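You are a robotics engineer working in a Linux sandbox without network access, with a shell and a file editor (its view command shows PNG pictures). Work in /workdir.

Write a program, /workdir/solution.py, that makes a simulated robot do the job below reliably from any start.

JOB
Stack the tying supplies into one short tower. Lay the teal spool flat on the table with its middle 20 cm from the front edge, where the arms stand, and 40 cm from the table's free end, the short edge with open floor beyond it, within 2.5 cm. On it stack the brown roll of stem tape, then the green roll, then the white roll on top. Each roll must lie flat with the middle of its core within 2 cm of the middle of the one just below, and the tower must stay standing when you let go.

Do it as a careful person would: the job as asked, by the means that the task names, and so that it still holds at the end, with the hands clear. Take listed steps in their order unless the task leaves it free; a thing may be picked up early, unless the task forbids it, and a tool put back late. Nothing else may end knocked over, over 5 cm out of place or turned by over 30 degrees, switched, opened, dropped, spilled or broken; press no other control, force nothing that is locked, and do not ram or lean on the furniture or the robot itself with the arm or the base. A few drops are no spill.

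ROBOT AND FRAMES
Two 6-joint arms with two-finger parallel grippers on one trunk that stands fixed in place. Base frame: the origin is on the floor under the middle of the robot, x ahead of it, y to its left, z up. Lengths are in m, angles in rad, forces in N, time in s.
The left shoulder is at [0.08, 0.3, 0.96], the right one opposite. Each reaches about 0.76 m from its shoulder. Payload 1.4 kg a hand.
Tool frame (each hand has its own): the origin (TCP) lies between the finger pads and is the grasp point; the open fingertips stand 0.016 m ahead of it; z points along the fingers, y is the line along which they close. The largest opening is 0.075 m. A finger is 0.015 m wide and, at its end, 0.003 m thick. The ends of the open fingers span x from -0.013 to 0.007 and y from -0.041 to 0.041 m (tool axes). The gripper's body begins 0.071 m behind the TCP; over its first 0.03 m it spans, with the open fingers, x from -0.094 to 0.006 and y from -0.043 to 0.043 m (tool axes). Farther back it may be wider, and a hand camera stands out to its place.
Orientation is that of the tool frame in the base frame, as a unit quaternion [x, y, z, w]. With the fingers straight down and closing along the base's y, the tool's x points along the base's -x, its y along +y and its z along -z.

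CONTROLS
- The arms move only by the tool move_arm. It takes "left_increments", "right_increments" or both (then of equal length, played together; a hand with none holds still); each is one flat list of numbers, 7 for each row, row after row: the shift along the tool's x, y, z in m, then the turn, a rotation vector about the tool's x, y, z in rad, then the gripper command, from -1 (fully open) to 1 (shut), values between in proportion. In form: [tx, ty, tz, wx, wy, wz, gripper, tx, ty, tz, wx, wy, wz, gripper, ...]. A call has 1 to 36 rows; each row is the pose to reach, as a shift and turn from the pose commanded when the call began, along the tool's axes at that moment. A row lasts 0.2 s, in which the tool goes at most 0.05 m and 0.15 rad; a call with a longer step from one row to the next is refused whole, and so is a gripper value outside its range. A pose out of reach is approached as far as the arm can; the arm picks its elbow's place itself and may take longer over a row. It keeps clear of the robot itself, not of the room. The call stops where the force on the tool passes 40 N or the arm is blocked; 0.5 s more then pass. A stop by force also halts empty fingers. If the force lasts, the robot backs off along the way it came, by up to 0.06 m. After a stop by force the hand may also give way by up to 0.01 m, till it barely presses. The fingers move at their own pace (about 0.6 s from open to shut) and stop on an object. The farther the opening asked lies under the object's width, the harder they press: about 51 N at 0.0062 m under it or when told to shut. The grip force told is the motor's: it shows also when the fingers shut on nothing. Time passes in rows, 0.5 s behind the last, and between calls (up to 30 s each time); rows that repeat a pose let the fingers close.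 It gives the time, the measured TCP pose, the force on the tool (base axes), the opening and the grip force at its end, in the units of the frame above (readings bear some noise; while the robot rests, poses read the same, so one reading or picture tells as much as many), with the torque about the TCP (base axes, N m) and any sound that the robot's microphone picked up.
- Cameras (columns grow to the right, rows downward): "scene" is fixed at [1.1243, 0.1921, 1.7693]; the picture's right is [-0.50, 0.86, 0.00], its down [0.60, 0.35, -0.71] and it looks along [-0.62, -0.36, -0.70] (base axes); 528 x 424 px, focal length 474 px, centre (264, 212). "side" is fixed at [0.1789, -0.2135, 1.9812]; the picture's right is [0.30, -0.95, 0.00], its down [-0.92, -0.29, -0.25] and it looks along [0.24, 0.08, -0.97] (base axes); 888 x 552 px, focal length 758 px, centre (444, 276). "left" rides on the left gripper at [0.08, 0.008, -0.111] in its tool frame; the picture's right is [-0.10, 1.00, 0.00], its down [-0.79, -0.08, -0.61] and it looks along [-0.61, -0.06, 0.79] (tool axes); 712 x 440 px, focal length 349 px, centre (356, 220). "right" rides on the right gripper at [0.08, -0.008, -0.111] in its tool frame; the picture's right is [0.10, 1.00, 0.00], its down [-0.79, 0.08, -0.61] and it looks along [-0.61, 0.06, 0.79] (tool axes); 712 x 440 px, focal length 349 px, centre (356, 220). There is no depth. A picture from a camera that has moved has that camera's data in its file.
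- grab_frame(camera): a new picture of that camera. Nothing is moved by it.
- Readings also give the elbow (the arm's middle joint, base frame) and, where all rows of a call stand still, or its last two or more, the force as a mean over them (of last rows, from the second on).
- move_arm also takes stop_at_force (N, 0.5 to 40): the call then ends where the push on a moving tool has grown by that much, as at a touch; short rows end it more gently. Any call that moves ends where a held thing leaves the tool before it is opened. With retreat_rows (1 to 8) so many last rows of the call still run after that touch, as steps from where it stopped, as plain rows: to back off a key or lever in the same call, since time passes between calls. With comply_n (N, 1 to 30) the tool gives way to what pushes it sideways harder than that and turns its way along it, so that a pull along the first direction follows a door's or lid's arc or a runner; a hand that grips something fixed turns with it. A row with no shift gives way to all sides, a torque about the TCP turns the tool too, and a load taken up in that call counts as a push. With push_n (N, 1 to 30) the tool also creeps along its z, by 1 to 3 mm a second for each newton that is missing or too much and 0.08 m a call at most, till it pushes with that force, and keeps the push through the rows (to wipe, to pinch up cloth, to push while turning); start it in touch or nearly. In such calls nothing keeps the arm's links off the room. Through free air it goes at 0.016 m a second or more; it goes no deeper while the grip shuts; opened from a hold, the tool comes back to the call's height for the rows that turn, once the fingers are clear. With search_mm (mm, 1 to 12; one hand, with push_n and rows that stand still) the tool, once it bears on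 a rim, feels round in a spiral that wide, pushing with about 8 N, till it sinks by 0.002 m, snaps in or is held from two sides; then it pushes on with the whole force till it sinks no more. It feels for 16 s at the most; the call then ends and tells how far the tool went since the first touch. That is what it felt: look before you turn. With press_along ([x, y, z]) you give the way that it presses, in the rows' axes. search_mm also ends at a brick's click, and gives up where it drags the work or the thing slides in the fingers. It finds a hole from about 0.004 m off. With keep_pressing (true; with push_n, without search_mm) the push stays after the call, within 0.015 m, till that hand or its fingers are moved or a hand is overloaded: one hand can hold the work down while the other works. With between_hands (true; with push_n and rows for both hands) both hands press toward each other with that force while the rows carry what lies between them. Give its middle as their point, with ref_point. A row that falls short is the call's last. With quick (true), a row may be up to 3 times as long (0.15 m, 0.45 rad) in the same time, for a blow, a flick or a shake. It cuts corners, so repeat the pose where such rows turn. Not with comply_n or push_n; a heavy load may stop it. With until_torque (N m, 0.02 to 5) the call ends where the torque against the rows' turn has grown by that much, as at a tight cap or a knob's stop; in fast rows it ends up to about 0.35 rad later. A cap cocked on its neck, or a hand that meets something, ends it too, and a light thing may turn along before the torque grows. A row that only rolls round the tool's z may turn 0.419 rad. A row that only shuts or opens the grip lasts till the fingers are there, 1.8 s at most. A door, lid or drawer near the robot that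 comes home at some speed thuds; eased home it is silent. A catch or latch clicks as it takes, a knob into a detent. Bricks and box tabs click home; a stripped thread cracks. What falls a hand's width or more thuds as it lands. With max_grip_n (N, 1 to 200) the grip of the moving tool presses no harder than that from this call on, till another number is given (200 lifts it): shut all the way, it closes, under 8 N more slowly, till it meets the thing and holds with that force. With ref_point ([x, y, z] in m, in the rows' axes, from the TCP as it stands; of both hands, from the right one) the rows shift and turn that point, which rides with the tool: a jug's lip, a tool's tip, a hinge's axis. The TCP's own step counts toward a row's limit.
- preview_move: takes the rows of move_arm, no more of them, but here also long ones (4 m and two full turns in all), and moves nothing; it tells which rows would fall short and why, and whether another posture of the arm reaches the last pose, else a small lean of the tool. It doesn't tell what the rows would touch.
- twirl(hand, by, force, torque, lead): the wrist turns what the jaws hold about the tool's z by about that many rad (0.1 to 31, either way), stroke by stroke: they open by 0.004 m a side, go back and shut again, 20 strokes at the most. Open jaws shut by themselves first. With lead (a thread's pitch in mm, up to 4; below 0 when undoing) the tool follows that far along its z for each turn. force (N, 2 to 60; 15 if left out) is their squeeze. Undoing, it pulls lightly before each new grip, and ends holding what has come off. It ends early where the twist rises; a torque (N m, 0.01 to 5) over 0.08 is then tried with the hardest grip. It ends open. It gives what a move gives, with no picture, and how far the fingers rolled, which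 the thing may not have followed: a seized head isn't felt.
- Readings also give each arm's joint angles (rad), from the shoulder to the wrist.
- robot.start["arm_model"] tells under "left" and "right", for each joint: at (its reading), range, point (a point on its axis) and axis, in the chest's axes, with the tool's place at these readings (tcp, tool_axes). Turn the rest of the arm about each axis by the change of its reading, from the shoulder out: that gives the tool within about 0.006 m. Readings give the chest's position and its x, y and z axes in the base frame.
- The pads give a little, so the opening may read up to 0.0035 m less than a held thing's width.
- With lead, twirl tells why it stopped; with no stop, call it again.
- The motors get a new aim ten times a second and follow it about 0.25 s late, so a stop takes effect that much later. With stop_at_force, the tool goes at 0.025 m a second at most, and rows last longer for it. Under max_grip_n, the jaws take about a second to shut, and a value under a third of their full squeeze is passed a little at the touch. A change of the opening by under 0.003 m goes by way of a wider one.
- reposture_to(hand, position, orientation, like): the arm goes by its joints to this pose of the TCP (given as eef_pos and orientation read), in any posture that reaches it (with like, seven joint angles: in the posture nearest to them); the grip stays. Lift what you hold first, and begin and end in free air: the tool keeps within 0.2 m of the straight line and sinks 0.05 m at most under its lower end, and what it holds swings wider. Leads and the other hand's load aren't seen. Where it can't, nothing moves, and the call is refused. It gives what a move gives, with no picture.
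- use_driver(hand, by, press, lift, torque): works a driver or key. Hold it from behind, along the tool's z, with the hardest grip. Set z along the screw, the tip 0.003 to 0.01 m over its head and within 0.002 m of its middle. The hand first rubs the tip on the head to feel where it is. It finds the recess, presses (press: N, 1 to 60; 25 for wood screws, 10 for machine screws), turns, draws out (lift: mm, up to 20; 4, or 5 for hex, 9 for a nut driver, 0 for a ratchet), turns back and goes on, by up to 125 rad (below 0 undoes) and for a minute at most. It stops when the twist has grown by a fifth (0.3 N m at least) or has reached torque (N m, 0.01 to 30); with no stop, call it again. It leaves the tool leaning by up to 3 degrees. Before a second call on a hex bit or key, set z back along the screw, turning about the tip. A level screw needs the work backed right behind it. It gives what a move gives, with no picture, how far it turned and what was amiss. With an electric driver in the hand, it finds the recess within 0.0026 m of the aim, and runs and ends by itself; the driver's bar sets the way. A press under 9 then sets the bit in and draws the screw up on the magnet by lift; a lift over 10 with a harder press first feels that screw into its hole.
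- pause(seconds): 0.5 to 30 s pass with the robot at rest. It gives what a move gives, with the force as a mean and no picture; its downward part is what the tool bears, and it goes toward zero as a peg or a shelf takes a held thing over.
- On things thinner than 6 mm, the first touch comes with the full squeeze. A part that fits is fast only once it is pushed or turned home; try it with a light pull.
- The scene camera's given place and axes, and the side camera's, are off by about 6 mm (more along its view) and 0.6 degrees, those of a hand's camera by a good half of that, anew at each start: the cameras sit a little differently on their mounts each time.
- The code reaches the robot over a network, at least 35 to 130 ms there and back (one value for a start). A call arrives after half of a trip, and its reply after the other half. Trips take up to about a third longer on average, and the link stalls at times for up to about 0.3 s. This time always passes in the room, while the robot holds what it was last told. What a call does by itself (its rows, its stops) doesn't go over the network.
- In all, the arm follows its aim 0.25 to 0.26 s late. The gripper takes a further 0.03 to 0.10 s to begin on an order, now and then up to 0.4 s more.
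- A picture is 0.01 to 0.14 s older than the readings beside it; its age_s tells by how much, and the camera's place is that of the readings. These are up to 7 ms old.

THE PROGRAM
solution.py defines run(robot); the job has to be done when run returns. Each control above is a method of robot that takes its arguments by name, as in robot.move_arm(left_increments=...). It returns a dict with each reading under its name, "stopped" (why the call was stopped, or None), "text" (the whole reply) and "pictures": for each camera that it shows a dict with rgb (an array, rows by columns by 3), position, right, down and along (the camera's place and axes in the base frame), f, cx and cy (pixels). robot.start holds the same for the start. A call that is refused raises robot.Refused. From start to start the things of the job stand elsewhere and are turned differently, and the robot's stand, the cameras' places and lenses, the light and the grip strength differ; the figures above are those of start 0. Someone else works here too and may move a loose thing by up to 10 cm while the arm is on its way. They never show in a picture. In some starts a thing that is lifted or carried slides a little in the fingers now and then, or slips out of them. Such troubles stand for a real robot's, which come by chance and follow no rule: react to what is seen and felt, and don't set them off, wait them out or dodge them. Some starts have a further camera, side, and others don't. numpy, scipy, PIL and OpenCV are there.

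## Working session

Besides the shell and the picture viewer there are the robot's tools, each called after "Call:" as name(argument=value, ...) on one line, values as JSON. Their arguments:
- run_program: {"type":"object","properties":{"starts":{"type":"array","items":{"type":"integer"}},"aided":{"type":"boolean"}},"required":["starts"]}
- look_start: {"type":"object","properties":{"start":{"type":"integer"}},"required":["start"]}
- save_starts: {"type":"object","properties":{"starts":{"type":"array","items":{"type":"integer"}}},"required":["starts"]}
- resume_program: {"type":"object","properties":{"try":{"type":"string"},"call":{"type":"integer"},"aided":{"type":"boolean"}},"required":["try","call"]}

Start 0 reads:
time_s: 0.0
left_eef_pos: [0.3059, 0.2989, 0.8873]
left_orientation: [0.003, 1.0, -0.003, 0.001]
left_contact_force: [0.0, -0.4, -0.3]
left_moment: [-0.02, -0.03, -0.01]
left_opening: 0.075
left_gripper_force: 0.1
left_joint angles: [0.002, 0.134, 0.0, 2.058, 0.948, 1.564, -0.003]
left_elbow: [0.1143, 0.2991, 1.221]
right_eef_pos: [0.3037, -0.2998, 0.8841]
right_orientation: [-0.004, 1.0, -0.003, -0.004]
right_contact_force: [0.3, 0.1, 0.5]
right_moment: [0.03, -0.04, -0.02]
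right_opening: 0.0749
right_gripper_force: 0.0
right_joint angles: [0.003, 0.141, 0.0, 2.066, 0.942, 1.576, -0.003]
right_elbow: [0.1148, -0.3001, 1.2185]
chest position: [0.0001, 0.0, 0.9602]
chest axes: [[1.0, 0.0, 0.0], [0.0, 1.0, 0.0], [0.0, 0.0, 1.0]]
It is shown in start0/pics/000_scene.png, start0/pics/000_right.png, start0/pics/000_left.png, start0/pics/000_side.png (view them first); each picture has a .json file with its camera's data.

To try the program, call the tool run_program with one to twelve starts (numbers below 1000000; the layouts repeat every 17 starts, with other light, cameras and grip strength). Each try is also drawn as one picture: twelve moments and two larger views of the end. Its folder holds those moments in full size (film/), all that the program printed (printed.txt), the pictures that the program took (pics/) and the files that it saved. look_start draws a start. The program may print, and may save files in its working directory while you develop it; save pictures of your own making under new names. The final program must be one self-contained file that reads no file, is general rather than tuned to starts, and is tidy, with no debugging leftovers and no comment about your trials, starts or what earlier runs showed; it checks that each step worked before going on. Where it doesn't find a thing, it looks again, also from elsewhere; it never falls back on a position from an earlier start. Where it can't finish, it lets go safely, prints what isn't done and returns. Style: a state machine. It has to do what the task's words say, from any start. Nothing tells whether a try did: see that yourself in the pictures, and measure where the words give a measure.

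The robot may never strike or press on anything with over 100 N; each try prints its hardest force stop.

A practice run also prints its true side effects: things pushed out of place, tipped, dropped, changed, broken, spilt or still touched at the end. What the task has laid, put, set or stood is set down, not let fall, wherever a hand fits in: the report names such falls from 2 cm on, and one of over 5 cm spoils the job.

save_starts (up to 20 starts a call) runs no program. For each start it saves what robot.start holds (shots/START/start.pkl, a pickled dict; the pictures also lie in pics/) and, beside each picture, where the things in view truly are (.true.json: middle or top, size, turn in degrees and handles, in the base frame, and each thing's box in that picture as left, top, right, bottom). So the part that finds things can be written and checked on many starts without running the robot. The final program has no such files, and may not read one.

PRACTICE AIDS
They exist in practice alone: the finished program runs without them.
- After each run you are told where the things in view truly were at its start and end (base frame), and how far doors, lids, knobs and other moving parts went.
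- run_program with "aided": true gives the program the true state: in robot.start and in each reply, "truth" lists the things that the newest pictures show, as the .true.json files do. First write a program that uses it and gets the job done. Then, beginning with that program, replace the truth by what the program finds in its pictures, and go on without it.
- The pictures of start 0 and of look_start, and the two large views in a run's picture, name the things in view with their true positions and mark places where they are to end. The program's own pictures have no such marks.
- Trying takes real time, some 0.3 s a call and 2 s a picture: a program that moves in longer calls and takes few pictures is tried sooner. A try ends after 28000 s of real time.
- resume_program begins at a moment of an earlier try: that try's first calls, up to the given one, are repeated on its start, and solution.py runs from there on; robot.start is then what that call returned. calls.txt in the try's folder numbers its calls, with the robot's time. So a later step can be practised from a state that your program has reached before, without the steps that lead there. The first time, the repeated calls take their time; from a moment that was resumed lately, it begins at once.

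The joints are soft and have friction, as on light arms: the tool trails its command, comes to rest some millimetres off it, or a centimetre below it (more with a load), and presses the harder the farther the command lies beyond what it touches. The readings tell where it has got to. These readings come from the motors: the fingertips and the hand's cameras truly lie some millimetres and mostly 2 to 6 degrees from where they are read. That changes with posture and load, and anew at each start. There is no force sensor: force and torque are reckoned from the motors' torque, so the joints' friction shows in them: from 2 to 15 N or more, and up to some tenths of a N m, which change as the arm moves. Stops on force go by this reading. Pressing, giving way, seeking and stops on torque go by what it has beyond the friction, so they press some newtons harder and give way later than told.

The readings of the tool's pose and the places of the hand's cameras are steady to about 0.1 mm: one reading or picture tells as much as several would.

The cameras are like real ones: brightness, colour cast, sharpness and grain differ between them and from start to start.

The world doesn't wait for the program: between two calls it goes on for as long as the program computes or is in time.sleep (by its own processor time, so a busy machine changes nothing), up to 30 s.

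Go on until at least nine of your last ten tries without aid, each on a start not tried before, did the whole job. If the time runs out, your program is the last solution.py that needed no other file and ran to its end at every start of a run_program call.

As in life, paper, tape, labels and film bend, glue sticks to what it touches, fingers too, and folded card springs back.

```bash
cd /workdir; ls -laR . | head -50; cat start0/pics/*.json; nproc; free -g; python3 -V; pip list 2>/dev/null
```

```text
.:
total 16
drwxr-xr-x  4 agent agent 4096 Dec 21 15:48 .
drwxr-xr-x 22 root  root  4096 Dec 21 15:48 ..
drwxr-xr-x  2 agent agent 4096 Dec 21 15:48 pics
drwxr-xr-x  3 agent agent 4096 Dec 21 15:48 start0

./pics:
total 8
drwxr-xr-x 2 agent agent 4096 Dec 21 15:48 .
drwxr-xr-x 4 agent agent 4096 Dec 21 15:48 ..

./start0:
total 12
drwxr-xr-x 3 agent agent 4096 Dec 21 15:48 .
drwxr-xr-x 4 agent agent 4096 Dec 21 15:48 ..
drwxr-xr-x 2 agent agent 4096 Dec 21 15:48 pics

./start0/pics:
total 1756
drwxr-xr-x 2 agent agent   4096 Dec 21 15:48 .
drwxr-xr-x 3 agent agent   4096 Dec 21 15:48 ..
-rw-r--r-- 1 agent agent    199 Jan  1  1970 000_left.json
-rw-r--r-- 1 agent agent 351644 Jan  1  1970 000_left.png
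-rw-r--r-- 1 agent agent    199 Jan  1  1970 000_right.json
-rw-r--r-- 1 agent agent 447135 Jan  1  1970 000_right.png
-rw-r--r-- 1 agent agent    198 Jan  1  1970 000_scene.json
-rw-r--r-- 1 agent agent 303164 Jan  1  1970 000_scene.png
-rw-r--r-- 1 agent agent    199 Jan  1  1970 000_side.json
-rw-r--r-- 1 agent agent 661292 Jan  1  1970 000_side.png
{"position": [0.2255, 0.3071, 0.9982], "right": [0.1022, 0.9948, -0.0055], "down": [0.7857, -0.0773, 0.6138], "along": [0.6102, -0.067, -0.7895], "f": 349.4, "cx": 356.0, "cy": 220.0, "age_s": 0.048}{"position": [0.224, -0.3076, 0.9948], "right": [-0.1048, 0.9944, -0.0034], "down": [0.7923, 0.0856, 0.6042], "along": [0.6011, 0.0606, -0.7969], "f": 349.4, "cx": 356.0, "cy": 220.0, "age_s": 0.025}{"position": [1.1243, 0.1921, 1.7693], "right": [-0.5033, 0.8641, 0.0], "down": [0.6049, 0.3523, -0.7141], "along": [-0.6171, -0.3594, -0.7001], "f": 474.1, "cx": 264.0, "cy": 212.0, "age_s": 0.064}{"position": [0.1789, -0.2135, 1.9812], "right": [0.3004, -0.9538, 0.0], "down": [-0.9235, -0.2908, -0.2504], "along": [0.2388, 0.0752, -0.9682], "f": 758.3, "cx": 444.0, "cy": 276.0, "age_s": 0.074}2
               total        used        free      shared  buff/cache   available
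Mem:               3           0           3           0           0           3
Swap:              0           0           0
Python 3.13.15
```

View /workdir/start0/pics/000_scene.png

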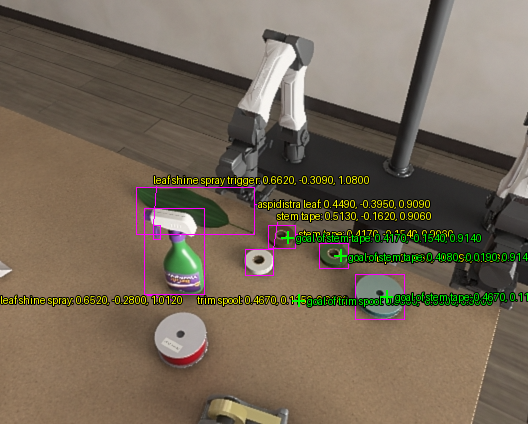

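View /workdir/start0/pics/000_side.png

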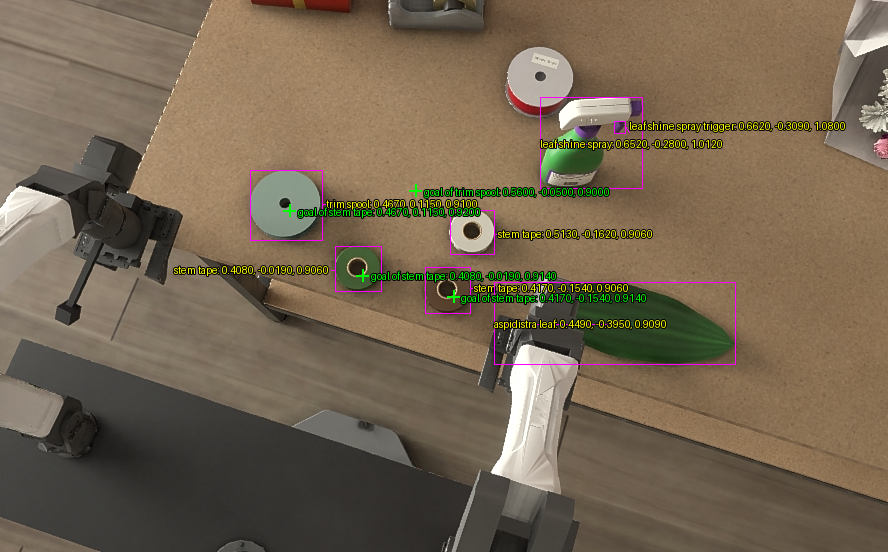

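View /workdir/start0/pics/000_left.png

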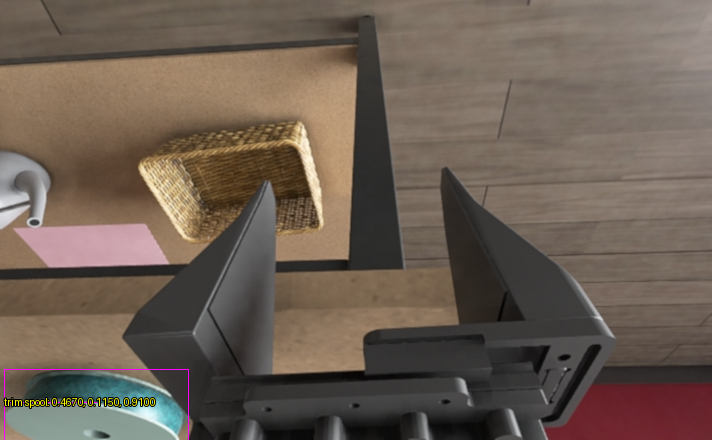

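View /workdir/start0/pics/000_right.png

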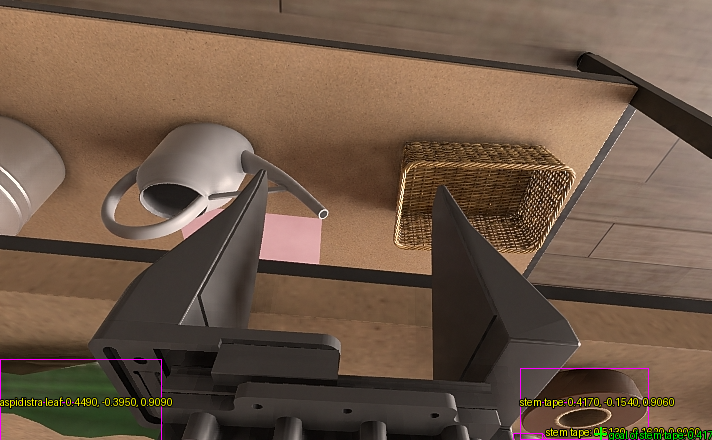

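Call:
save_starts(starts=[0,1,2,3,4,5,6,7,8,9,10,11,12,13,14,15,16])

```text
shots/0: start.pkl, pics/000_scene.true.json, pics/000_right.true.json, pics/000_left.true.json, pics/000_side.true.json
shots/1: start.pkl, pics/000_scene.true.json, pics/000_right.true.json, pics/000_left.true.json, pics/000_side.true.json
shots/2: start.pkl, pics/000_scene.true.json, pics/000_right.true.json, pics/000_left.true.json, pics/000_side.true.json
shots/3: start.pkl, pics/000_scene.true.json, pics/000_right.true.json, pics/000_left.true.json, pics/000_side.true.json
shots/4: start.pkl, pics/000_scene.true.json, pics/000_right.true.json, pics/000_left.true.json, pics/000_side.true.json
shots/5: start.pkl, pics/000_scene.true.json, pics/000_right.true.json, pics/000_left.true.json, pics/000_side.true.json
shots/6: start.pkl, pics/000_scene.true.json, pics/000_right.true.json, pics/000_left.true.json, pics/000_side.true.json
shots/7: start.pkl, pics/000_scene.true.json, pics/000_right.true.json, pics/000_left.true.json, pics/000_side.true.json
shots/8: start.pkl, pics/000_scene.true.json, pics/000_right.true.json, pics/000_left.true.json, pics/000_side.true.json
shots/9: start.pkl, pics/000_scene.true.json, pics/000_right.true.json, pics/000_left.true.json, pics/000_side.true.json
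shots/10: start.pkl, pics/000_scene.true.json, pics/000_right.true.json, pics/000_left.true.json, pics/000_side.true.json
shots/11: start.pkl, pics/000_scene.true.json, pics/000_right.true.json, pics/000_left.true.json, pics/000_side.true.json
shots/12: start.pkl, pics/000_scene.true.json, pics/000_right.true.json, pics/000_left.true.json, pics/000_side.true.json
shots/13: start.pkl, pics/000_scene.true.json, pics/000_right.true.json, pics/000_left.true.json, pics/000_side.true.json
shots/14: start.pkl, pics/000_scene.true.json, pics/000_right.true.json, pics/000_left.true.json, pics/000_side.true.json
shots/15: start.pkl, pics/000_scene.true.json, pics/000_right.true.json, pics/000_left.true.json, pics/000_side.true.json
shots/16: start.pkl, pics/000_scene.true.json, pics/000_right.true.json, pics/000_left.true.json, pics/000_side.true.json
```

```bash
cd /workdir; ls -R shots | head -40; python3 -c "import numpy, scipy, cv2, PIL; print(numpy.__version__, scipy.__version__, cv2.__version__, PIL.__version__)"; python3 -c "import matplotlib; print(matplotlib.__version__)"
```

```text
shots:
0
1
10
11
12
13
14
15
16
2
3
4
5
6
7
8
9

shots/0:
pics
start.pkl

shots/0/pics:
000_left.json
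000_left.png
000_left.true.json
000_right.json
000_right.png
000_right.true.json
000_scene.json
000_scene.png
000_scene.true.json
000_side.json
000_side.png
000_side.true.json

shots/1:
pics
start.pkl
2.3.5 1.16.1 4.12.0 12.3.0Traceback (most recent call last):
  File "<string>", line 1, in <module>
    import matplotlib; print(matplotlib.__version__)
    ^^^^^^^^^^^^^^^^^
ModuleNotFoundError: No module named 'matplotlib'
```

```bash
cd /workdir; cat shots/0/pics/000_scene.true.json; echo; python3 - <<'E'
import pickle, json, numpy as np
s=pickle.load(open('shots/0/start.pkl','rb'))
for k,v in s.items():
    if k=='pictures':
        for c,p in v.items(): print(c,{a:(b if a!='rgb' else b.shape) for a,b in p.items()})
    else: print(k, ':', v)
E
```

```text
{"time_s": 0.0, "things": [{"name": "trim spool", "centre": [0.467, 0.115, 0.91], "size": [0.104, 0.104, 0.019], "yaw": -16.0, "tilt": 0, "foot_top_z": [0.9, 0.919], "box": [355, 274, 404, 319]}, {"name": "bouquet table", "top": [0.63, -0.1, 0.9], "size": [0.8, 0.44], "yaw": -90.0}, {"name": "stem tape", "centre": [0.417, -0.154, 0.906], "size": [0.066, 0.066, 0.013], "yaw": 16.0, "tilt": 0, "foot_top_z": [0.9, 0.913], "box": [268, 225, 295, 248]}, {"name": "stem tape", "centre": [0.408, -0.019, 0.906], "size": [0.066, 0.066, 0.013], "yaw": 93.0, "tilt": 0, "foot_top_z": [0.9, 0.913], "box": [319, 243, 348, 268]}, {"name": "stem tape", "centre": [0.513, -0.162, 0.906], "size": [0.066, 0.066, 0.013], "yaw": 95.0, "tilt": 0, "foot_top_z": [0.9, 0.913], "box": [245, 249, 273, 275]}, {"name": "aspidistra leaf", "centre": [0.449, -0.395, 0.909], "size": [0.35, 0.108, 0.019], "yaw": -85.0, "tilt": 0, "foot_top_z": [0.9, 0.919], "box": [136, 187, 254, 234]}, {"name": "leaf shine spray", "centre": [0.652, -0.28, 1.012], "size":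 [0.099, 0.052, 0.225], "yaw": 110.0, "tilt": 0, "foot_top_z": [0.9, 1.125], "box": [144, 208, 204, 294]}, {"name": "leaf shine spray trigger", "centre": [0.662, -0.309, 1.08], "handles": [[0.665, -0.315, 1.075]], "moves": "turns", "axis": [0.94, 0.34, 0.0], "pivot": [0.661, -0.305, 1.103], "now": -0.0, "shut_open": [0.0, 20.0], "box": [153, 225, 160, 239]}]}
stopped : None
text : time_s: 0.0
left_eef_pos: [0.3059, 0.2989, 0.8873]
left_orientation: [0.003, 1.0, -0.003, 0.001]
left_contact_force: [0.0, -0.4, -0.3]
left_moment: [-0.02, -0.03, -0.01]
left_opening: 0.075
left_gripper_force: 0.1
left_joint angles: [0.002, 0.134, 0.0, 2.058, 0.948, 1.564, -0.003]
left_elbow: [0.1143, 0.2991, 1.221]
right_eef_pos: [0.3037, -0.2998, 0.8841]
right_orientation: [-0.004, 1.0, -0.003, -0.004]
right_contact_force: [0.3, 0.1, 0.5]
right_moment: [0.03, -0.04, -0.02]
right_opening: 0.0749
right_gripper_force: 0.0
right_joint angles: [0.003, 0.141, 0.0, 2.066, 0.942, 1.576, -0.003]
right_elbow: [0.1148, -0.3001, 1.2185]
chest position: [0.0001, 0.0, 0.9602]
chest axes: [[1.0, 0.0, 0.0], [0.0, 1.0, 0.0], [0.0, 0.0, 1.0]]
time_s : 0.0
left_eef_pos : [0.3059, 0.2989, 0.8873]
left_orientation : [0.003, 1.0, -0.003, 0.001]
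left_contact_force : [0.0, -0.4, -0.3]
left_moment : [-0.02, -0.03, -0.01]
left_opening : 0.075
left_gripper_force : 0.1
left_joint angles : [0.002, 0.134, 0.0, 2.058, 0.948, 1.564, -0.003]
left_elbow : [0.1143, 0.2991, 1.221]
right_eef_pos : [0.3037, -0.2998, 0.8841]
right_orientation : [-0.004, 1.0, -0.003, -0.004]
right_contact_force : [0.3, 0.1, 0.5]
right_moment : [0.03, -0.04, -0.02]
right_opening : 0.0749
right_gripper_force : 0.0
right_joint angles : [0.003, 0.141, 0.0, 2.066, 0.942, 1.576, -0.003]
right_elbow : [0.1148, -0.3001, 1.2185]
chest position : [0.0001, 0.0, 0.9602]
chest axes : [[1.0, 0.0, 0.0], [0.0, 1.0, 0.0], [0.0, 0.0, 1.0]]
scene {'position': array([1.1243, 0.1921, 1.7693]), 'right': array([-0.5033,  0.8641,  0.    ]), 'down': array([ 0.6049,  0.3523, -0.7141]), 'along': array([-0.6171, -0.3594, -0.7001]), 'f': 474.1, 'cx': 264.0, 'cy': 212.0, 'age_s': 0.064, 'rgb': (424, 528, 3)}
right {'position': array([ 0.224 , -0.3076,  0.9948]), 'right': array([-0.1048,  0.9944, -0.0034]), 'down': array([0.7923, 0.0856, 0.6042]), 'along': array([ 0.6011,  0.0606, -0.7969]), 'f': 349.4, 'cx': 356.0, 'cy': 220.0, 'age_s': 0.025, 'rgb': (440, 712, 3)}
left {'position': array([0.2255, 0.3071, 0.9982]), 'right': array([ 0.1022,  0.9948, -0.0055]), 'down': array([ 0.7857, -0.0773,  0.6138]), 'along': array([ 0.6102, -0.067 , -0.7895]), 'f': 349.4, 'cx': 356.0, 'cy': 220.0, 'age_s': 0.048, 'rgb': (440, 712, 3)}
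side {'position': array([ 0.1789, -0.2135,  1.9812]), 'right': array([ 0.3004, -0.9538,  0.    ]), 'down': array([-0.9235, -0.2908, -0.2504]), 'along': array([ 0.2388,  0.0752, -0.9682]), 'f': 758.3, 'cx': 444.0, 'cy': 276.0, 'age_s': 0.074, 'rgb': (552, 888, 3)}
arm_model : {'left': {'at': [0.00175, 0.13456, 0.0, 2.05757, 0.94754, 1.56469, -0.00367], 'range': [[-2.58309, 3.01942], [-1.53589, 2.05949], [0.0, 0.0], [0.03491, 3.05433], [-1.53589, 1.53589], [0.03491, 3.10669], [-2.05949, 2.05949]], 'point': [[0.06, 0.3, -0.0409], [0.08, 0.2999, 0.0], [0.08, 0.2999, 0.0], [0.1154, 0.2999, 0.2616], [0.3495, 0.2995, 0.1678], [0.3892, 0.2994, 0.0939], [0.3498, 0.2993, 0.0585]], 'axis': [[0.0, 0.0, -1.0], [0.0017, 1.0, 0.0], [0.0, 0.0, 0.0], [0.0017, 1.0, 0.0], [0.0017, 1.0, 0.0], [1.0, -0.0017, 0.0019], [-0.0019, 0.0061, 1.0]], 'slides': [False, False, False, False, False, False, False], 'tcp': [0.306, 0.2987, -0.0726], 'tool_axes': [[-1.0, 0.0054, -0.002], [0.0054, 1.0, -0.0061], [0.0019, -0.0061, -1.0]]}, 'right': {'at': [0.00419, 0.1412, 0.0, 2.0663, 0.94335, 1.57586, -0.00262], 'range': [[-2.58309, 3.01942], [-1.53589, 2.05949], [0.0, 0.0], [0.03491, 3.05433], [-1.53589, 1.53589], [0.03491, 3.10669], [-2.05949, 2.05949]], 'point': [[0.06, -0.3, -0.0409], [0.08, -0.2999, 0.0], [0.08, -0.2999, 0.0], [0.1172, -0.2997, 0.2614], [0.3498, -0.2988, 0.164], [0.3886, -0.2986, 0.0896], [0.3488, -0.299, 0.0547]], 'axis': [[0.0, 0.0, 1.0], [-0.0042, 1.0, 0.0], [0.0, 0.0, 0.0], [-0.0042, 1.0, 0.0], [-0.0042, 1.0, 0.0], [-1.0, -0.0042, 0.0091], [-0.0091, -0.0051, -0.9999]], 'slides': [False, False, False, False, False, False, False], 'tcp': [0.3036, -0.2999, -0.0759], 'tool_axes': [[-0.9999, -0.0068, 0.0092], [-0.0069, 1.0, -0.005], [-0.0091, -0.0051, -0.9999]]}}
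```

```bash
cd /workdir; python3 - <<'E'
import pickle, json, numpy as np, cv2
from PIL import Image, ImageDraw
ims=[]
for i in range(17):
    s=pickle.load(open(f'shots/{i}/start.pkl','rb'))
    print(i, list(s['pictures']), s['left_eef_pos'], s['right_eef_pos'], s.get('chest position'), [ (c,p['rgb'].shape[:2],round(p['f'])) for c,p in s['pictures'].items()], np.round(s['pictures']['scene']['position'],2))
    im=Image.fromarray(s['pictures']['scene']['rgb']); ImageDraw.Draw(im).text((5,5),str(i),fill=(255,255,0))
    ims.append(im)
for k in range(3):
    W=Image.new('RGB',(3*640,2*480))
    for j,im in enumerate(ims[k*6:k*6+6]): W.paste(im,((j%3)*640,(j//3)*480))
    W.save(f'/tmp/m{k}.png')
E
```

```text
0 ['scene', 'right', 'left', 'side'] [0.3059, 0.2989, 0.8873] [0.3037, -0.2998, 0.8841] [0.0001, 0.0, 0.9602] [('scene', (424, 528), 474), ('right', (440, 712), 349), ('left', (440, 712), 349), ('side', (552, 888), 758)] [1.12 0.19 1.77]
1 ['scene', 'right', 'left', 'side'] [0.3064, 0.3, 0.8843] [0.3079, -0.2998, 0.8834] [0.0002, 0.0001, 0.9598] [('scene', (424, 528), 477), ('right', (440, 712), 349), ('left', (440, 712), 349), ('side', (552, 888), 646)] [ 1.33 -0.01  1.6 ]
2 ['scene', 'right', 'left', 'side'] [0.3048, 0.3021, 0.8842] [0.3057, -0.3004, 0.8841] [-0.0, -0.0001, 0.9599] [('scene', (424, 528), 461), ('right', (440, 712), 349), ('left', (440, 712), 349), ('side', (552, 888), 666)] [1.36 0.16 1.53]
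3 ['scene', 'right', 'left', 'side'] [0.306, 0.302, 0.8848] [0.3064, -0.3006, 0.8847] [-0.0, -0.0, 0.96] [('scene', (424, 528), 412), ('right', (440, 712), 349), ('left', (440, 712), 349), ('side', (552, 888), 758)] [ 0.59 -0.65  1.83]
4 ['scene', 'right', 'left', 'side'] [0.3071, 0.3028, 0.8852] [0.3082, -0.2994, 0.8852] [0.0, 0.0, 0.96] [('scene', (424, 528), 582), ('right', (440, 712), 349), ('left', (440, 712), 349), ('side', (552, 888), 703)] [1.55 0.17 1.88]
5 ['scene', 'right', 'left', 'side'] [0.3073, 0.3011, 0.8847] [0.3047, -0.2999, 0.8838] [0.0001, -0.0, 0.96] [('scene', (424, 528), 517), ('right', (440, 712), 349), ('left', (440, 712), 349), ('side', (552, 888), 530)] [ 1.34 -0.17  1.58]
6 ['scene', 'right', 'left', 'side'] [0.3978, 0.2998, 0.8857] [0.3977, -0.3003, 0.8841] [-0.0002, 0.0, 0.9599] [('scene', (424, 528), 478), ('right', (440, 712), 349), ('left', (440, 712), 349), ('side', (552, 888), 660)] [1.24 0.45 1.67]
7 ['scene', 'right', 'left', 'side'] [0.3061, 0.302, 0.8851] [0.3075, -0.3024, 0.8845] [-0.0001, 0.0001, 0.9599] [('scene', (424, 528), 386), ('right', (440, 712), 349), ('left', (440, 712), 349), ('side', (552, 888), 480)] [ 0.84 -0.81  1.65]
8 ['scene', 'right', 'left', 'side'] [0.3065, 0.3012, 0.8851] [0.3069, -0.2997, 0.8843] [0.0002, 0.0001, 0.96] [('scene', (424, 528), 447), ('right', (440, 712), 349), ('left', (440, 712), 349), ('side', (552, 888), 703)] [ 0.58 -0.72  1.77]
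9 ['scene', 'right', 'left', 'side'] [0.305, 0.3024, 0.8841] [0.3055, -0.2998, 0.8842] [0.0001, 0.0, 0.96] [('scene', (424, 528), 394), ('right', (440, 712), 349), ('left', (440, 712), 349), ('side', (552, 888), 758)] [ 1.14 -0.38  1.76]
10 ['scene', 'right', 'left', 'side'] [0.3082, 0.3, 0.8854] [0.3062, -0.3004, 0.8845] [-0.0, -0.0001, 0.96] [('scene', (424, 528), 389), ('right', (440, 712), 349), ('left', (440, 712), 349), ('side', (552, 888), 482)] [ 0.99 -0.61  1.66]
11 ['scene', 'right', 'left', 'side'] [0.3033, 0.3004, 1.0324] [0.237, -0.464, 1.0348] [0.0, -0.0001, 0.9601] [('scene', (424, 528), 451), ('right', (440, 712), 349), ('left', (440, 712), 349), ('side', (552, 888), 706)] [ 0.09 -0.57  1.82]
12 ['scene', 'right', 'left', 'side'] [0.306, 0.2979, 0.8848] [0.3069, -0.2996, 0.8843] [-0.0003, -0.0001, 0.9601] [('scene', (424, 528), 512), ('right', (440, 712), 349), ('left', (440, 712), 349), ('side', (552, 888), 758)] [ 1.35 -0.23  1.52]
13 ['scene', 'right', 'left', 'side'] [0.3049, 0.3024, 0.8855] [0.3071, -0.3019, 0.8847] [0.0001, -0.0001, 0.9601] [('scene', (424, 528), 462), ('right', (440, 712), 349), ('left', (440, 712), 349), ('side', (552, 888), 675)] [1.33 0.19 1.58]
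14 ['scene', 'right', 'left', 'side'] [0.3034, 0.2998, 1.0325] [0.2368, -0.4631, 1.0348] [-0.0, -0.0001, 0.9601] [('scene', (424, 528), 483), ('right', (440, 712), 349), ('left', (440, 712), 349), ('side', (552, 888), 491)] [1.01 0.33 1.78]
15 ['scene', 'right', 'left', 'side'] [0.3068, 0.3011, 0.8849] [0.3057, -0.3026, 0.8843] [-0.0001, -0.0001, 0.9601] [('scene', (424, 528), 387), ('right', (440, 712), 349), ('left', (440, 712), 349), ('side', (552, 888), 758)] [ 1.1  -0.63  1.64]
16 ['scene', 'right', 'left', 'side'] [0.3062, 0.2999, 0.8853] [0.3073, -0.3, 0.884] [0.0, 0.0001, 0.96] [('scene', (424, 528), 452), ('right', (440, 712), 349), ('left', (440, 712), 349), ('side', (552, 888), 758)] [1.2  0.4  1.55]
```

View /tmp/m0.png

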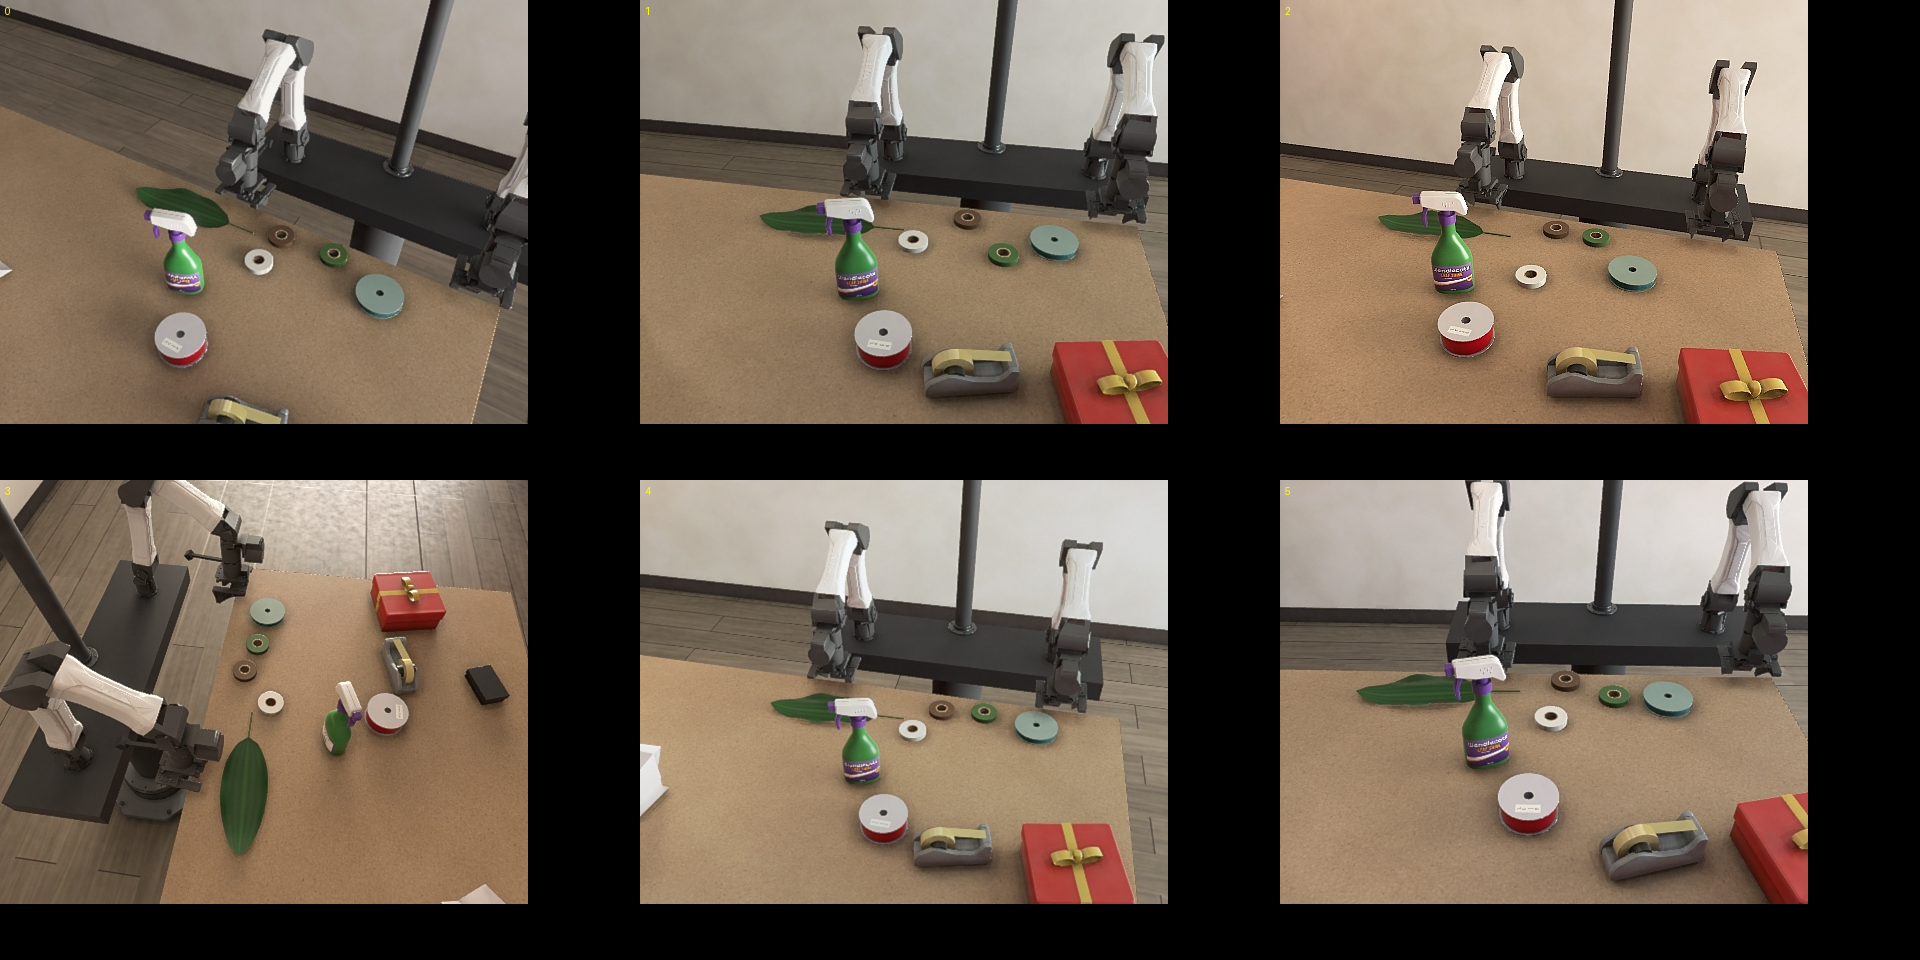

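View /tmp/m1.png

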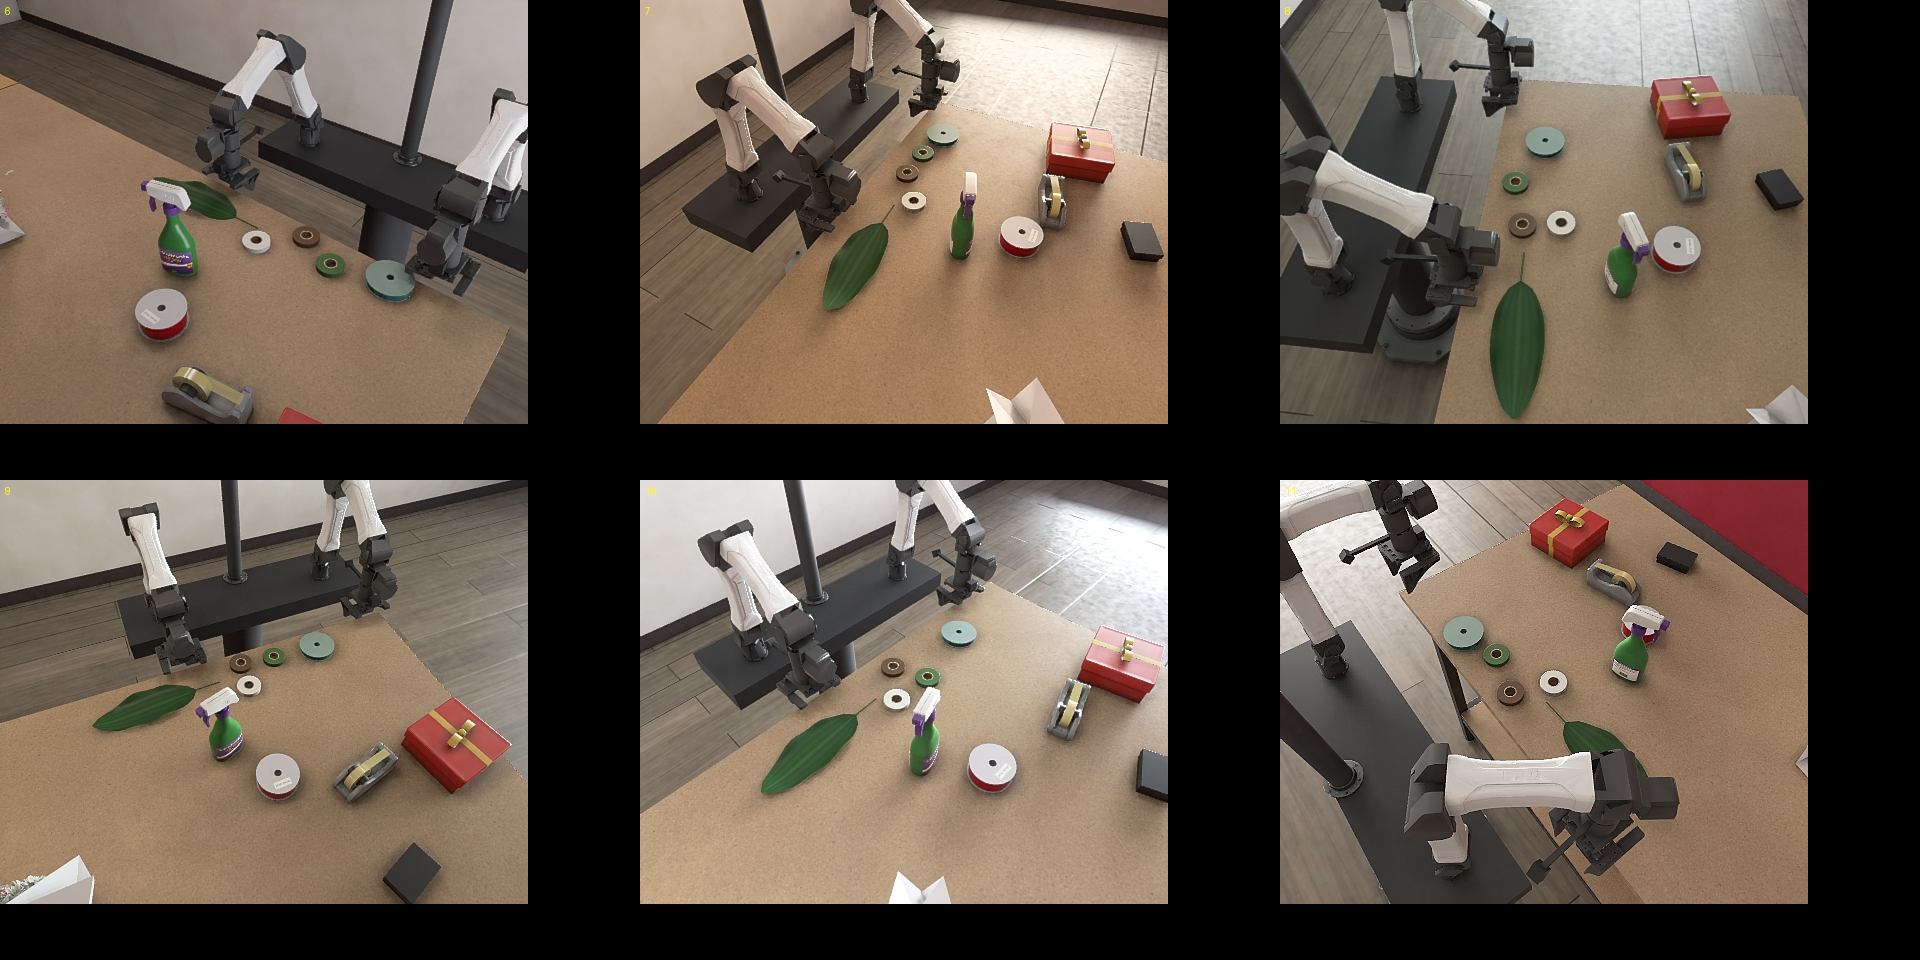

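View /tmp/m2.png

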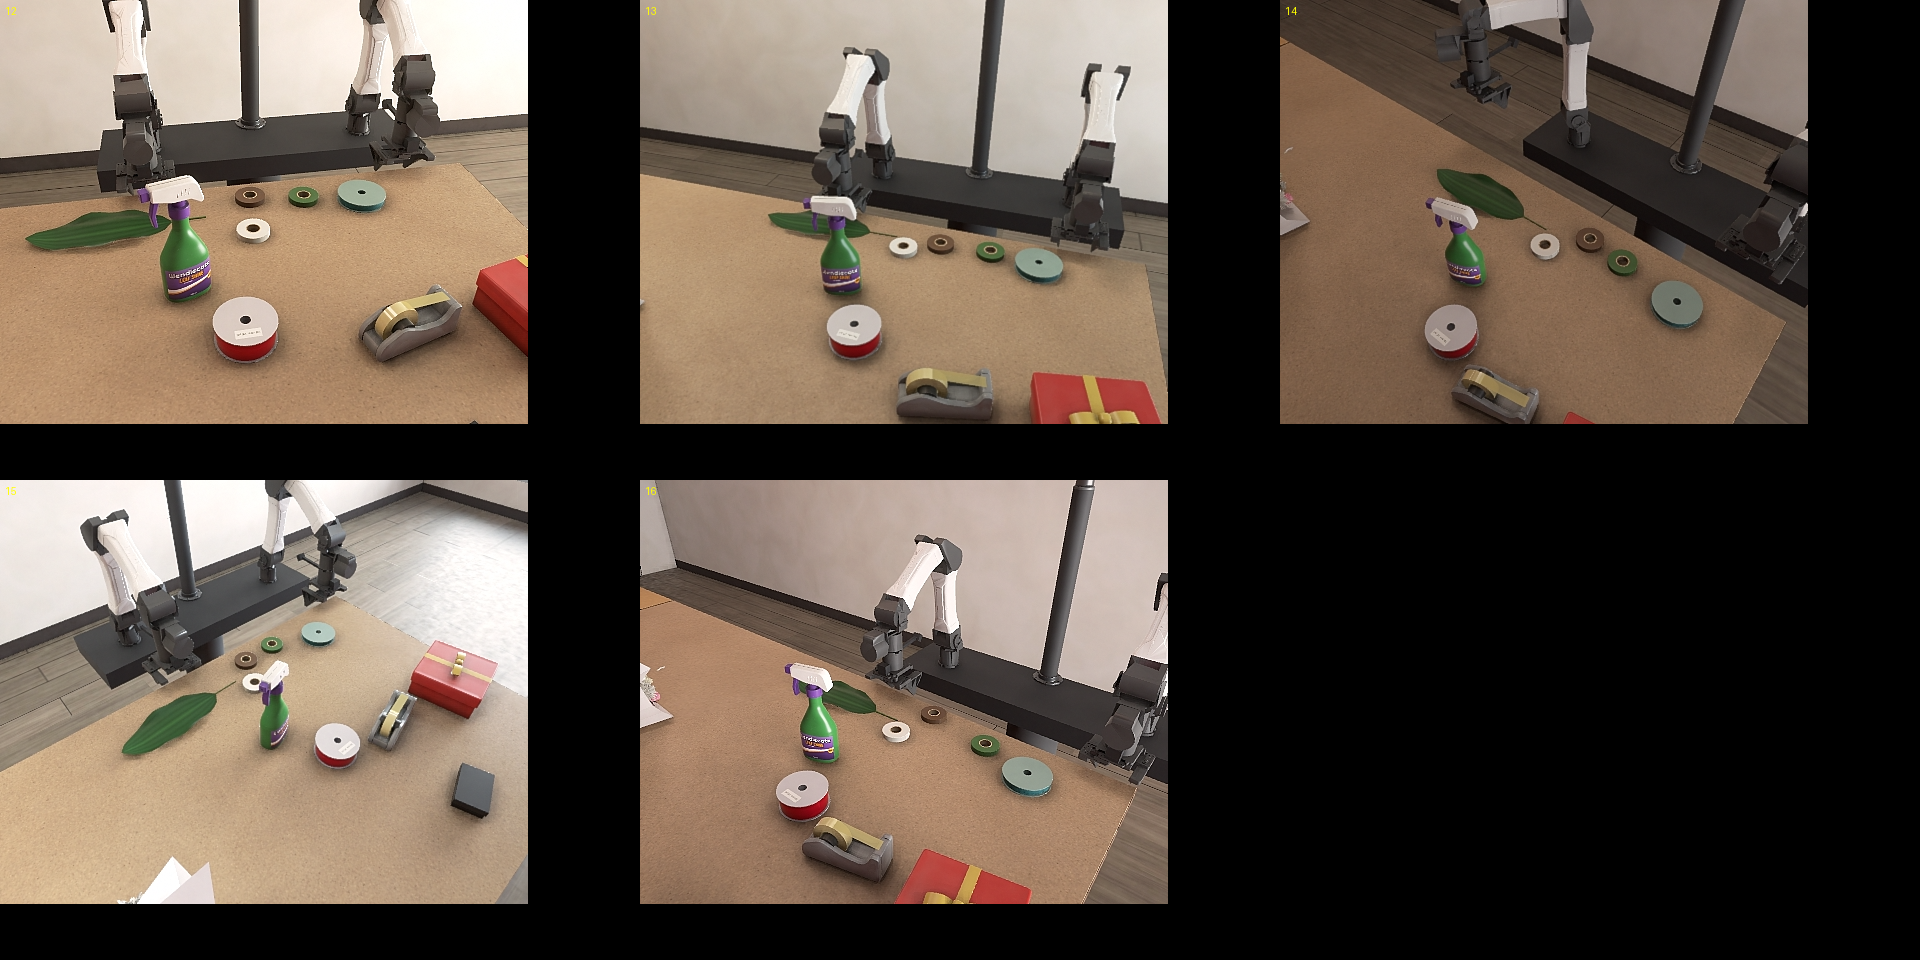

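```bash
cd /workdir; python3 - <<'E'
import json,glob
for i in range(17):
    seen={}
    for c in ['scene','side']:
        t=json.load(open(f'shots/{i}/pics/000_{c}.true.json'))
        for th in t['things']:
            seen[(th['name'],tuple(th.get('centre',th.get('top'))))]=th
    print('---',i)
    for (n,c),th in seen.items():
        if 'trigger' in n: continue
        print('  ',n,c,th.get('size'),th.get('yaw'),th.get('tilt'))
E
```

```text
--- 0
   trim spool (0.467, 0.115, 0.91) [0.104, 0.104, 0.019] -16.0 0
   bouquet table (0.63, -0.1, 0.9) [0.8, 0.44] -90.0 None
   stem tape (0.417, -0.154, 0.906) [0.066, 0.066, 0.013] 16.0 0
   stem tape (0.408, -0.019, 0.906) [0.066, 0.066, 0.013] 93.0 0
   stem tape (0.513, -0.162, 0.906) [0.066, 0.066, 0.013] 95.0 0
   aspidistra leaf (0.449, -0.395, 0.909) [0.35, 0.108, 0.019] -85.0 0
   leaf shine spray (0.652, -0.28, 1.012) [0.099, 0.052, 0.225] 110.0 0
--- 1
   trim spool (0.47, 0.157, 0.91) [0.104, 0.104, 0.019] -90.0 0
   bouquet table (0.63, -0.1, 0.9) [0.8, 0.44] -90.0 None
   stem tape (0.414, -0.04, 0.906) [0.066, 0.066, 0.013] -144.0 0
   stem tape (0.528, 0.048, 0.906) [0.066, 0.066, 0.013] 95.0 0
   stem tape (0.52, -0.153, 0.906) [0.066, 0.066, 0.013] -90.0 0
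   aspidistra leaf (0.487, -0.358, 0.909) [0.35, 0.108, 0.019] -85.0 0
   leaf shine spray (0.69, -0.243, 1.012) [0.099, 0.052, 0.225] 110.0 0
--- 2
   trim spool (0.55, 0.134, 0.91) [0.104, 0.104, 0.019] 100.0 0
   bouquet table (0.63, 0.0, 0.9) [0.8, 0.44] -90.0 None
   stem tape (0.422, -0.068, 0.906) [0.066, 0.066, 0.013] -24.0 0
   stem tape (0.43, 0.034, 0.906) [0.066, 0.066, 0.013] -145.0 0
   stem tape (0.618, -0.075, 0.906) [0.066, 0.066, 0.013] -109.0 0
   aspidistra leaf (0.487, -0.344, 0.909) [0.35, 0.108, 0.019] -85.0 0
   leaf shine spray (0.69, -0.229, 1.012) [0.099, 0.052, 0.225] 110.0 0
--- 3
   trim spool (0.47, 0.207, 0.91) [0.104, 0.104, 0.019] -90.0 0
   bouquet table (0.63, -0.05, 0.9) [0.8, 0.44] -90.0 None
   stem tape (0.437, -0.01, 0.906) [0.066, 0.066, 0.013] 72.0 0
   stem tape (0.458, 0.085, 0.906) [0.066, 0.066, 0.013] 174.0 0
   stem tape (0.52, -0.103, 0.906) [0.066, 0.066, 0.013] -90.0 0
   aspidistra leaf (0.487, -0.308, 0.909) [0.35, 0.108, 0.019] -85.0 0
   leaf shine spray (0.69, -0.193, 1.012) [0.099, 0.052, 0.225] 110.0 0
--- 4
   trim spool (0.449, 0.249, 0.91) [0.104, 0.104, 0.019] 89.0 0
   bouquet table (0.63, 0.0, 0.9) [0.8, 0.44] -90.0 None
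   stem tape (0.428, 0.01, 0.906) [0.066, 0.066, 0.013] 115.0 0
   stem tape (0.417, 0.118, 0.906) [0.066, 0.066, 0.013] 47.0 0
   stem tape (0.52, -0.047, 0.906) [0.066, 0.066, 0.013] -90.0 0
   aspidistra leaf (0.487, -0.252, 0.909) [0.35, 0.108, 0.019] -85.0 0
   leaf shine spray (0.69, -0.137, 1.012) [0.099, 0.052, 0.225] 110.0 0
--- 5
   trim spool (0.462, 0.096, 0.91) [0.104, 0.104, 0.019] -89.0 0
   bouquet table (0.63, -0.1, 0.9) [0.8, 0.44] -90.0 None
   stem tape (0.396, -0.12, 0.906) [0.066, 0.066, 0.013] -90.0 0
   stem tape (0.451, -0.017, 0.906) [0.066, 0.066, 0.013] 171.0 0
   stem tape (0.529, -0.153, 0.906) [0.066, 0.066, 0.013] -3.0 0
   aspidistra leaf (0.443, -0.395, 0.909) [0.35, 0.108, 0.019] -85.0 0
   leaf shine spray (0.646, -0.28, 1.012) [0.099, 0.052, 0.225] 110.0 0
--- 6
   trim spool (0.506, 0.213, 0.91) [0.104, 0.104, 0.019] -4.0 0
   bouquet table (0.73, 0.0, 0.9) [0.8, 0.44] -90.0 None
   stem tape (0.501, -0.008, 0.906) [0.066, 0.066, 0.013] -158.0 0
   stem tape (0.545, 0.088, 0.906) [0.066, 0.066, 0.013] 82.0 0
   stem tape (0.589, -0.09, 0.906) [0.066, 0.066, 0.013] -90.0 0
   aspidistra leaf (0.556, -0.295, 0.909) [0.35, 0.108, 0.019] -85.0 0
   leaf shine spray (0.759, -0.18, 1.012) [0.099, 0.052, 0.225] 110.0 0
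--- 7
   trim spool (0.47, 0.16, 0.91) [0.104, 0.104, 0.019] -90.0 0
   bouquet table (0.63, -0.1, 0.9) [0.8, 0.44] -90.0 None
   stem tape (0.451, -0.055, 0.906) [0.066, 0.066, 0.013] 175.0 0
   stem tape (0.452, 0.048, 0.906) [0.066, 0.066, 0.013] 100.0 0
   stem tape (0.52, -0.15, 0.906) [0.066, 0.066, 0.013] -90.0 0
   aspidistra leaf (0.487, -0.355, 0.909) [0.35, 0.108, 0.019] -85.0 0
   leaf shine spray (0.69, -0.24, 1.012) [0.099, 0.052, 0.225] 110.0 0
--- 8
   trim spool (0.489, 0.134, 0.91) [0.104, 0.104, 0.019] -138.0 0
   bouquet table (0.63, -0.05, 0.9) [0.8, 0.44] -90.0 None
   stem tape (0.463, -0.136, 0.906) [0.066, 0.066, 0.013] -111.0 0
   stem tape (0.429, -0.01, 0.906) [0.066, 0.066, 0.013] 154.0 0
   stem tape (0.553, -0.123, 0.906) [0.066, 0.066, 0.013] 94.0 0
   aspidistra leaf (0.487, -0.381, 0.909) [0.35, 0.108, 0.019] -85.0 0
   leaf shine spray (0.69, -0.266, 1.012) [0.099, 0.052, 0.225] 110.0 0
--- 9
   trim spool (0.432, 0.09, 0.91) [0.104, 0.104, 0.019] -178.0 0
   bouquet table (0.63, -0.1, 0.9) [0.8, 0.44] -90.0 None
   stem tape (0.408, -0.144, 0.906) [0.066, 0.066, 0.013] -4.0 0
   stem tape (0.421, -0.045, 0.906) [0.066, 0.066, 0.013] -117.0 0
   stem tape (0.495, -0.152, 0.906) [0.066, 0.066, 0.013] -82.0 0
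   aspidistra leaf (0.457, -0.395, 0.909) [0.35, 0.108, 0.019] -85.0 0
   leaf shine spray (0.661, -0.28, 1.012) [0.099, 0.052, 0.225] 110.0 0
--- 10
   trim spool (0.47, 0.148, 0.91) [0.104, 0.104, 0.019] -90.0 0
   bouquet table (0.63, 0.0, 0.9) [0.8, 0.44] -90.0 None
   stem tape (0.429, -0.085, 0.906) [0.066, 0.066, 0.013] -68.0 0
   stem tape (0.523, -0.048, 0.906) [0.066, 0.066, 0.013] 177.0 0
   stem tape (0.52, -0.162, 0.906) [0.066, 0.066, 0.013] -90.0 0
   aspidistra leaf (0.487, -0.367, 0.909) [0.35, 0.108, 0.019] -85.0 0
   leaf shine spray (0.69, -0.252, 1.012) [0.099, 0.052, 0.225] 110.0 0
--- 11
   trim spool (0.376, 0.158, 0.91) [0.104, 0.104, 0.019] -93.0 0
   bouquet table (0.58, -0.05, 0.9) [0.8, 0.44] -90.0 None
   stem tape (0.37, -0.064, 0.906) [0.066, 0.066, 0.013] -26.0 0
   stem tape (0.406, 0.05, 0.906) [0.066, 0.066, 0.013] 97.0 0
   stem tape (0.47, -0.103, 0.906) [0.066, 0.066, 0.013] -90.0 0
   aspidistra leaf (0.437, -0.308, 0.909) [0.35, 0.108, 0.019] -85.0 0
--- 12
   trim spool (0.47, 0.159, 0.91) [0.104, 0.104, 0.019] -90.0 0
   bouquet table (0.63, 0.0, 0.9) [0.8, 0.44] -90.0 None
   stem tape (0.425, -0.08, 0.906) [0.066, 0.066, 0.013] 31.0 0
   stem tape (0.446, 0.035, 0.906) [0.066, 0.066, 0.013] -45.0 0
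   stem tape (0.547, -0.094, 0.906) [0.066, 0.066, 0.013] 160.0 0
   aspidistra leaf (0.487, -0.356, 0.909) [0.35, 0.108, 0.019] -85.0 0
   leaf shine spray (0.69, -0.241, 1.012) [0.099, 0.052, 0.225] 110.0 0
--- 13
   trim spool (0.452, 0.221, 0.91) [0.104, 0.104, 0.019] -90.0 0
   bouquet table (0.63, 0.0, 0.9) [0.8, 0.44] -90.0 None
   stem tape (0.438, -0.009, 0.906) [0.066, 0.066, 0.013] -179.0 0
   stem tape (0.432, 0.11, 0.906) [0.066, 0.066, 0.013] -145.0 0
   stem tape (0.479, -0.09, 0.906) [0.066, 0.066, 0.013] -90.0 0
   aspidistra leaf (0.446, -0.295, 0.909) [0.35, 0.108, 0.019] -85.0 0
   leaf shine spray (0.649, -0.18, 1.012) [0.099, 0.052, 0.225] 110.0 0
--- 14
   trim spool (0.42, 0.21, 0.91) [0.104, 0.104, 0.019] -90.0 0
   bouquet table (0.58, -0.05, 0.9) [0.8, 0.44] -90.0 None
   stem tape (0.39, -0.03, 0.906) [0.066, 0.066, 0.013] -90.0 0
   stem tape (0.398, 0.064, 0.906) [0.066, 0.066, 0.013] -93.0 0
   stem tape (0.47, -0.1, 0.906) [0.066, 0.066, 0.013] -90.0 0
   aspidistra leaf (0.437, -0.305, 0.909) [0.35, 0.108, 0.019] -85.0 0
--- 15
   trim spool (0.484, 0.131, 0.91) [0.104, 0.104, 0.019] 175.0 0
   bouquet table (0.63, -0.1, 0.9) [0.8, 0.44] -90.0 None
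   stem tape (0.431, -0.114, 0.906) [0.066, 0.066, 0.013] -73.0 0
   stem tape (0.427, -0.01, 0.906) [0.066, 0.066, 0.013] 136.0 0
   stem tape (0.52, -0.156, 0.906) [0.066, 0.066, 0.013] -90.0 0
   aspidistra leaf (0.487, -0.361, 0.909) [0.35, 0.108, 0.019] -85.0 0
   leaf shine spray (0.69, -0.246, 1.012) [0.099, 0.052, 0.225] 110.0 0
--- 16
   trim spool (0.477, 0.162, 0.91) [0.104, 0.104, 0.019] 87.0 0
   bouquet table (0.63, -0.1, 0.9) [0.8, 0.44] -90.0 None
   stem tape (0.403, -0.126, 0.906) [0.066, 0.066, 0.013] 20.0 0
   stem tape (0.435, 0.04, 0.906) [0.066, 0.066, 0.013] -42.0 0
   stem tape (0.52, -0.156, 0.906) [0.066, 0.066, 0.013] -90.0 0
   aspidistra leaf (0.487, -0.361, 0.909) [0.35, 0.108, 0.019] -85.0 0
   leaf shine spray (0.69, -0.246, 1.012) [0.099, 0.052, 0.225] 110.0 0
```

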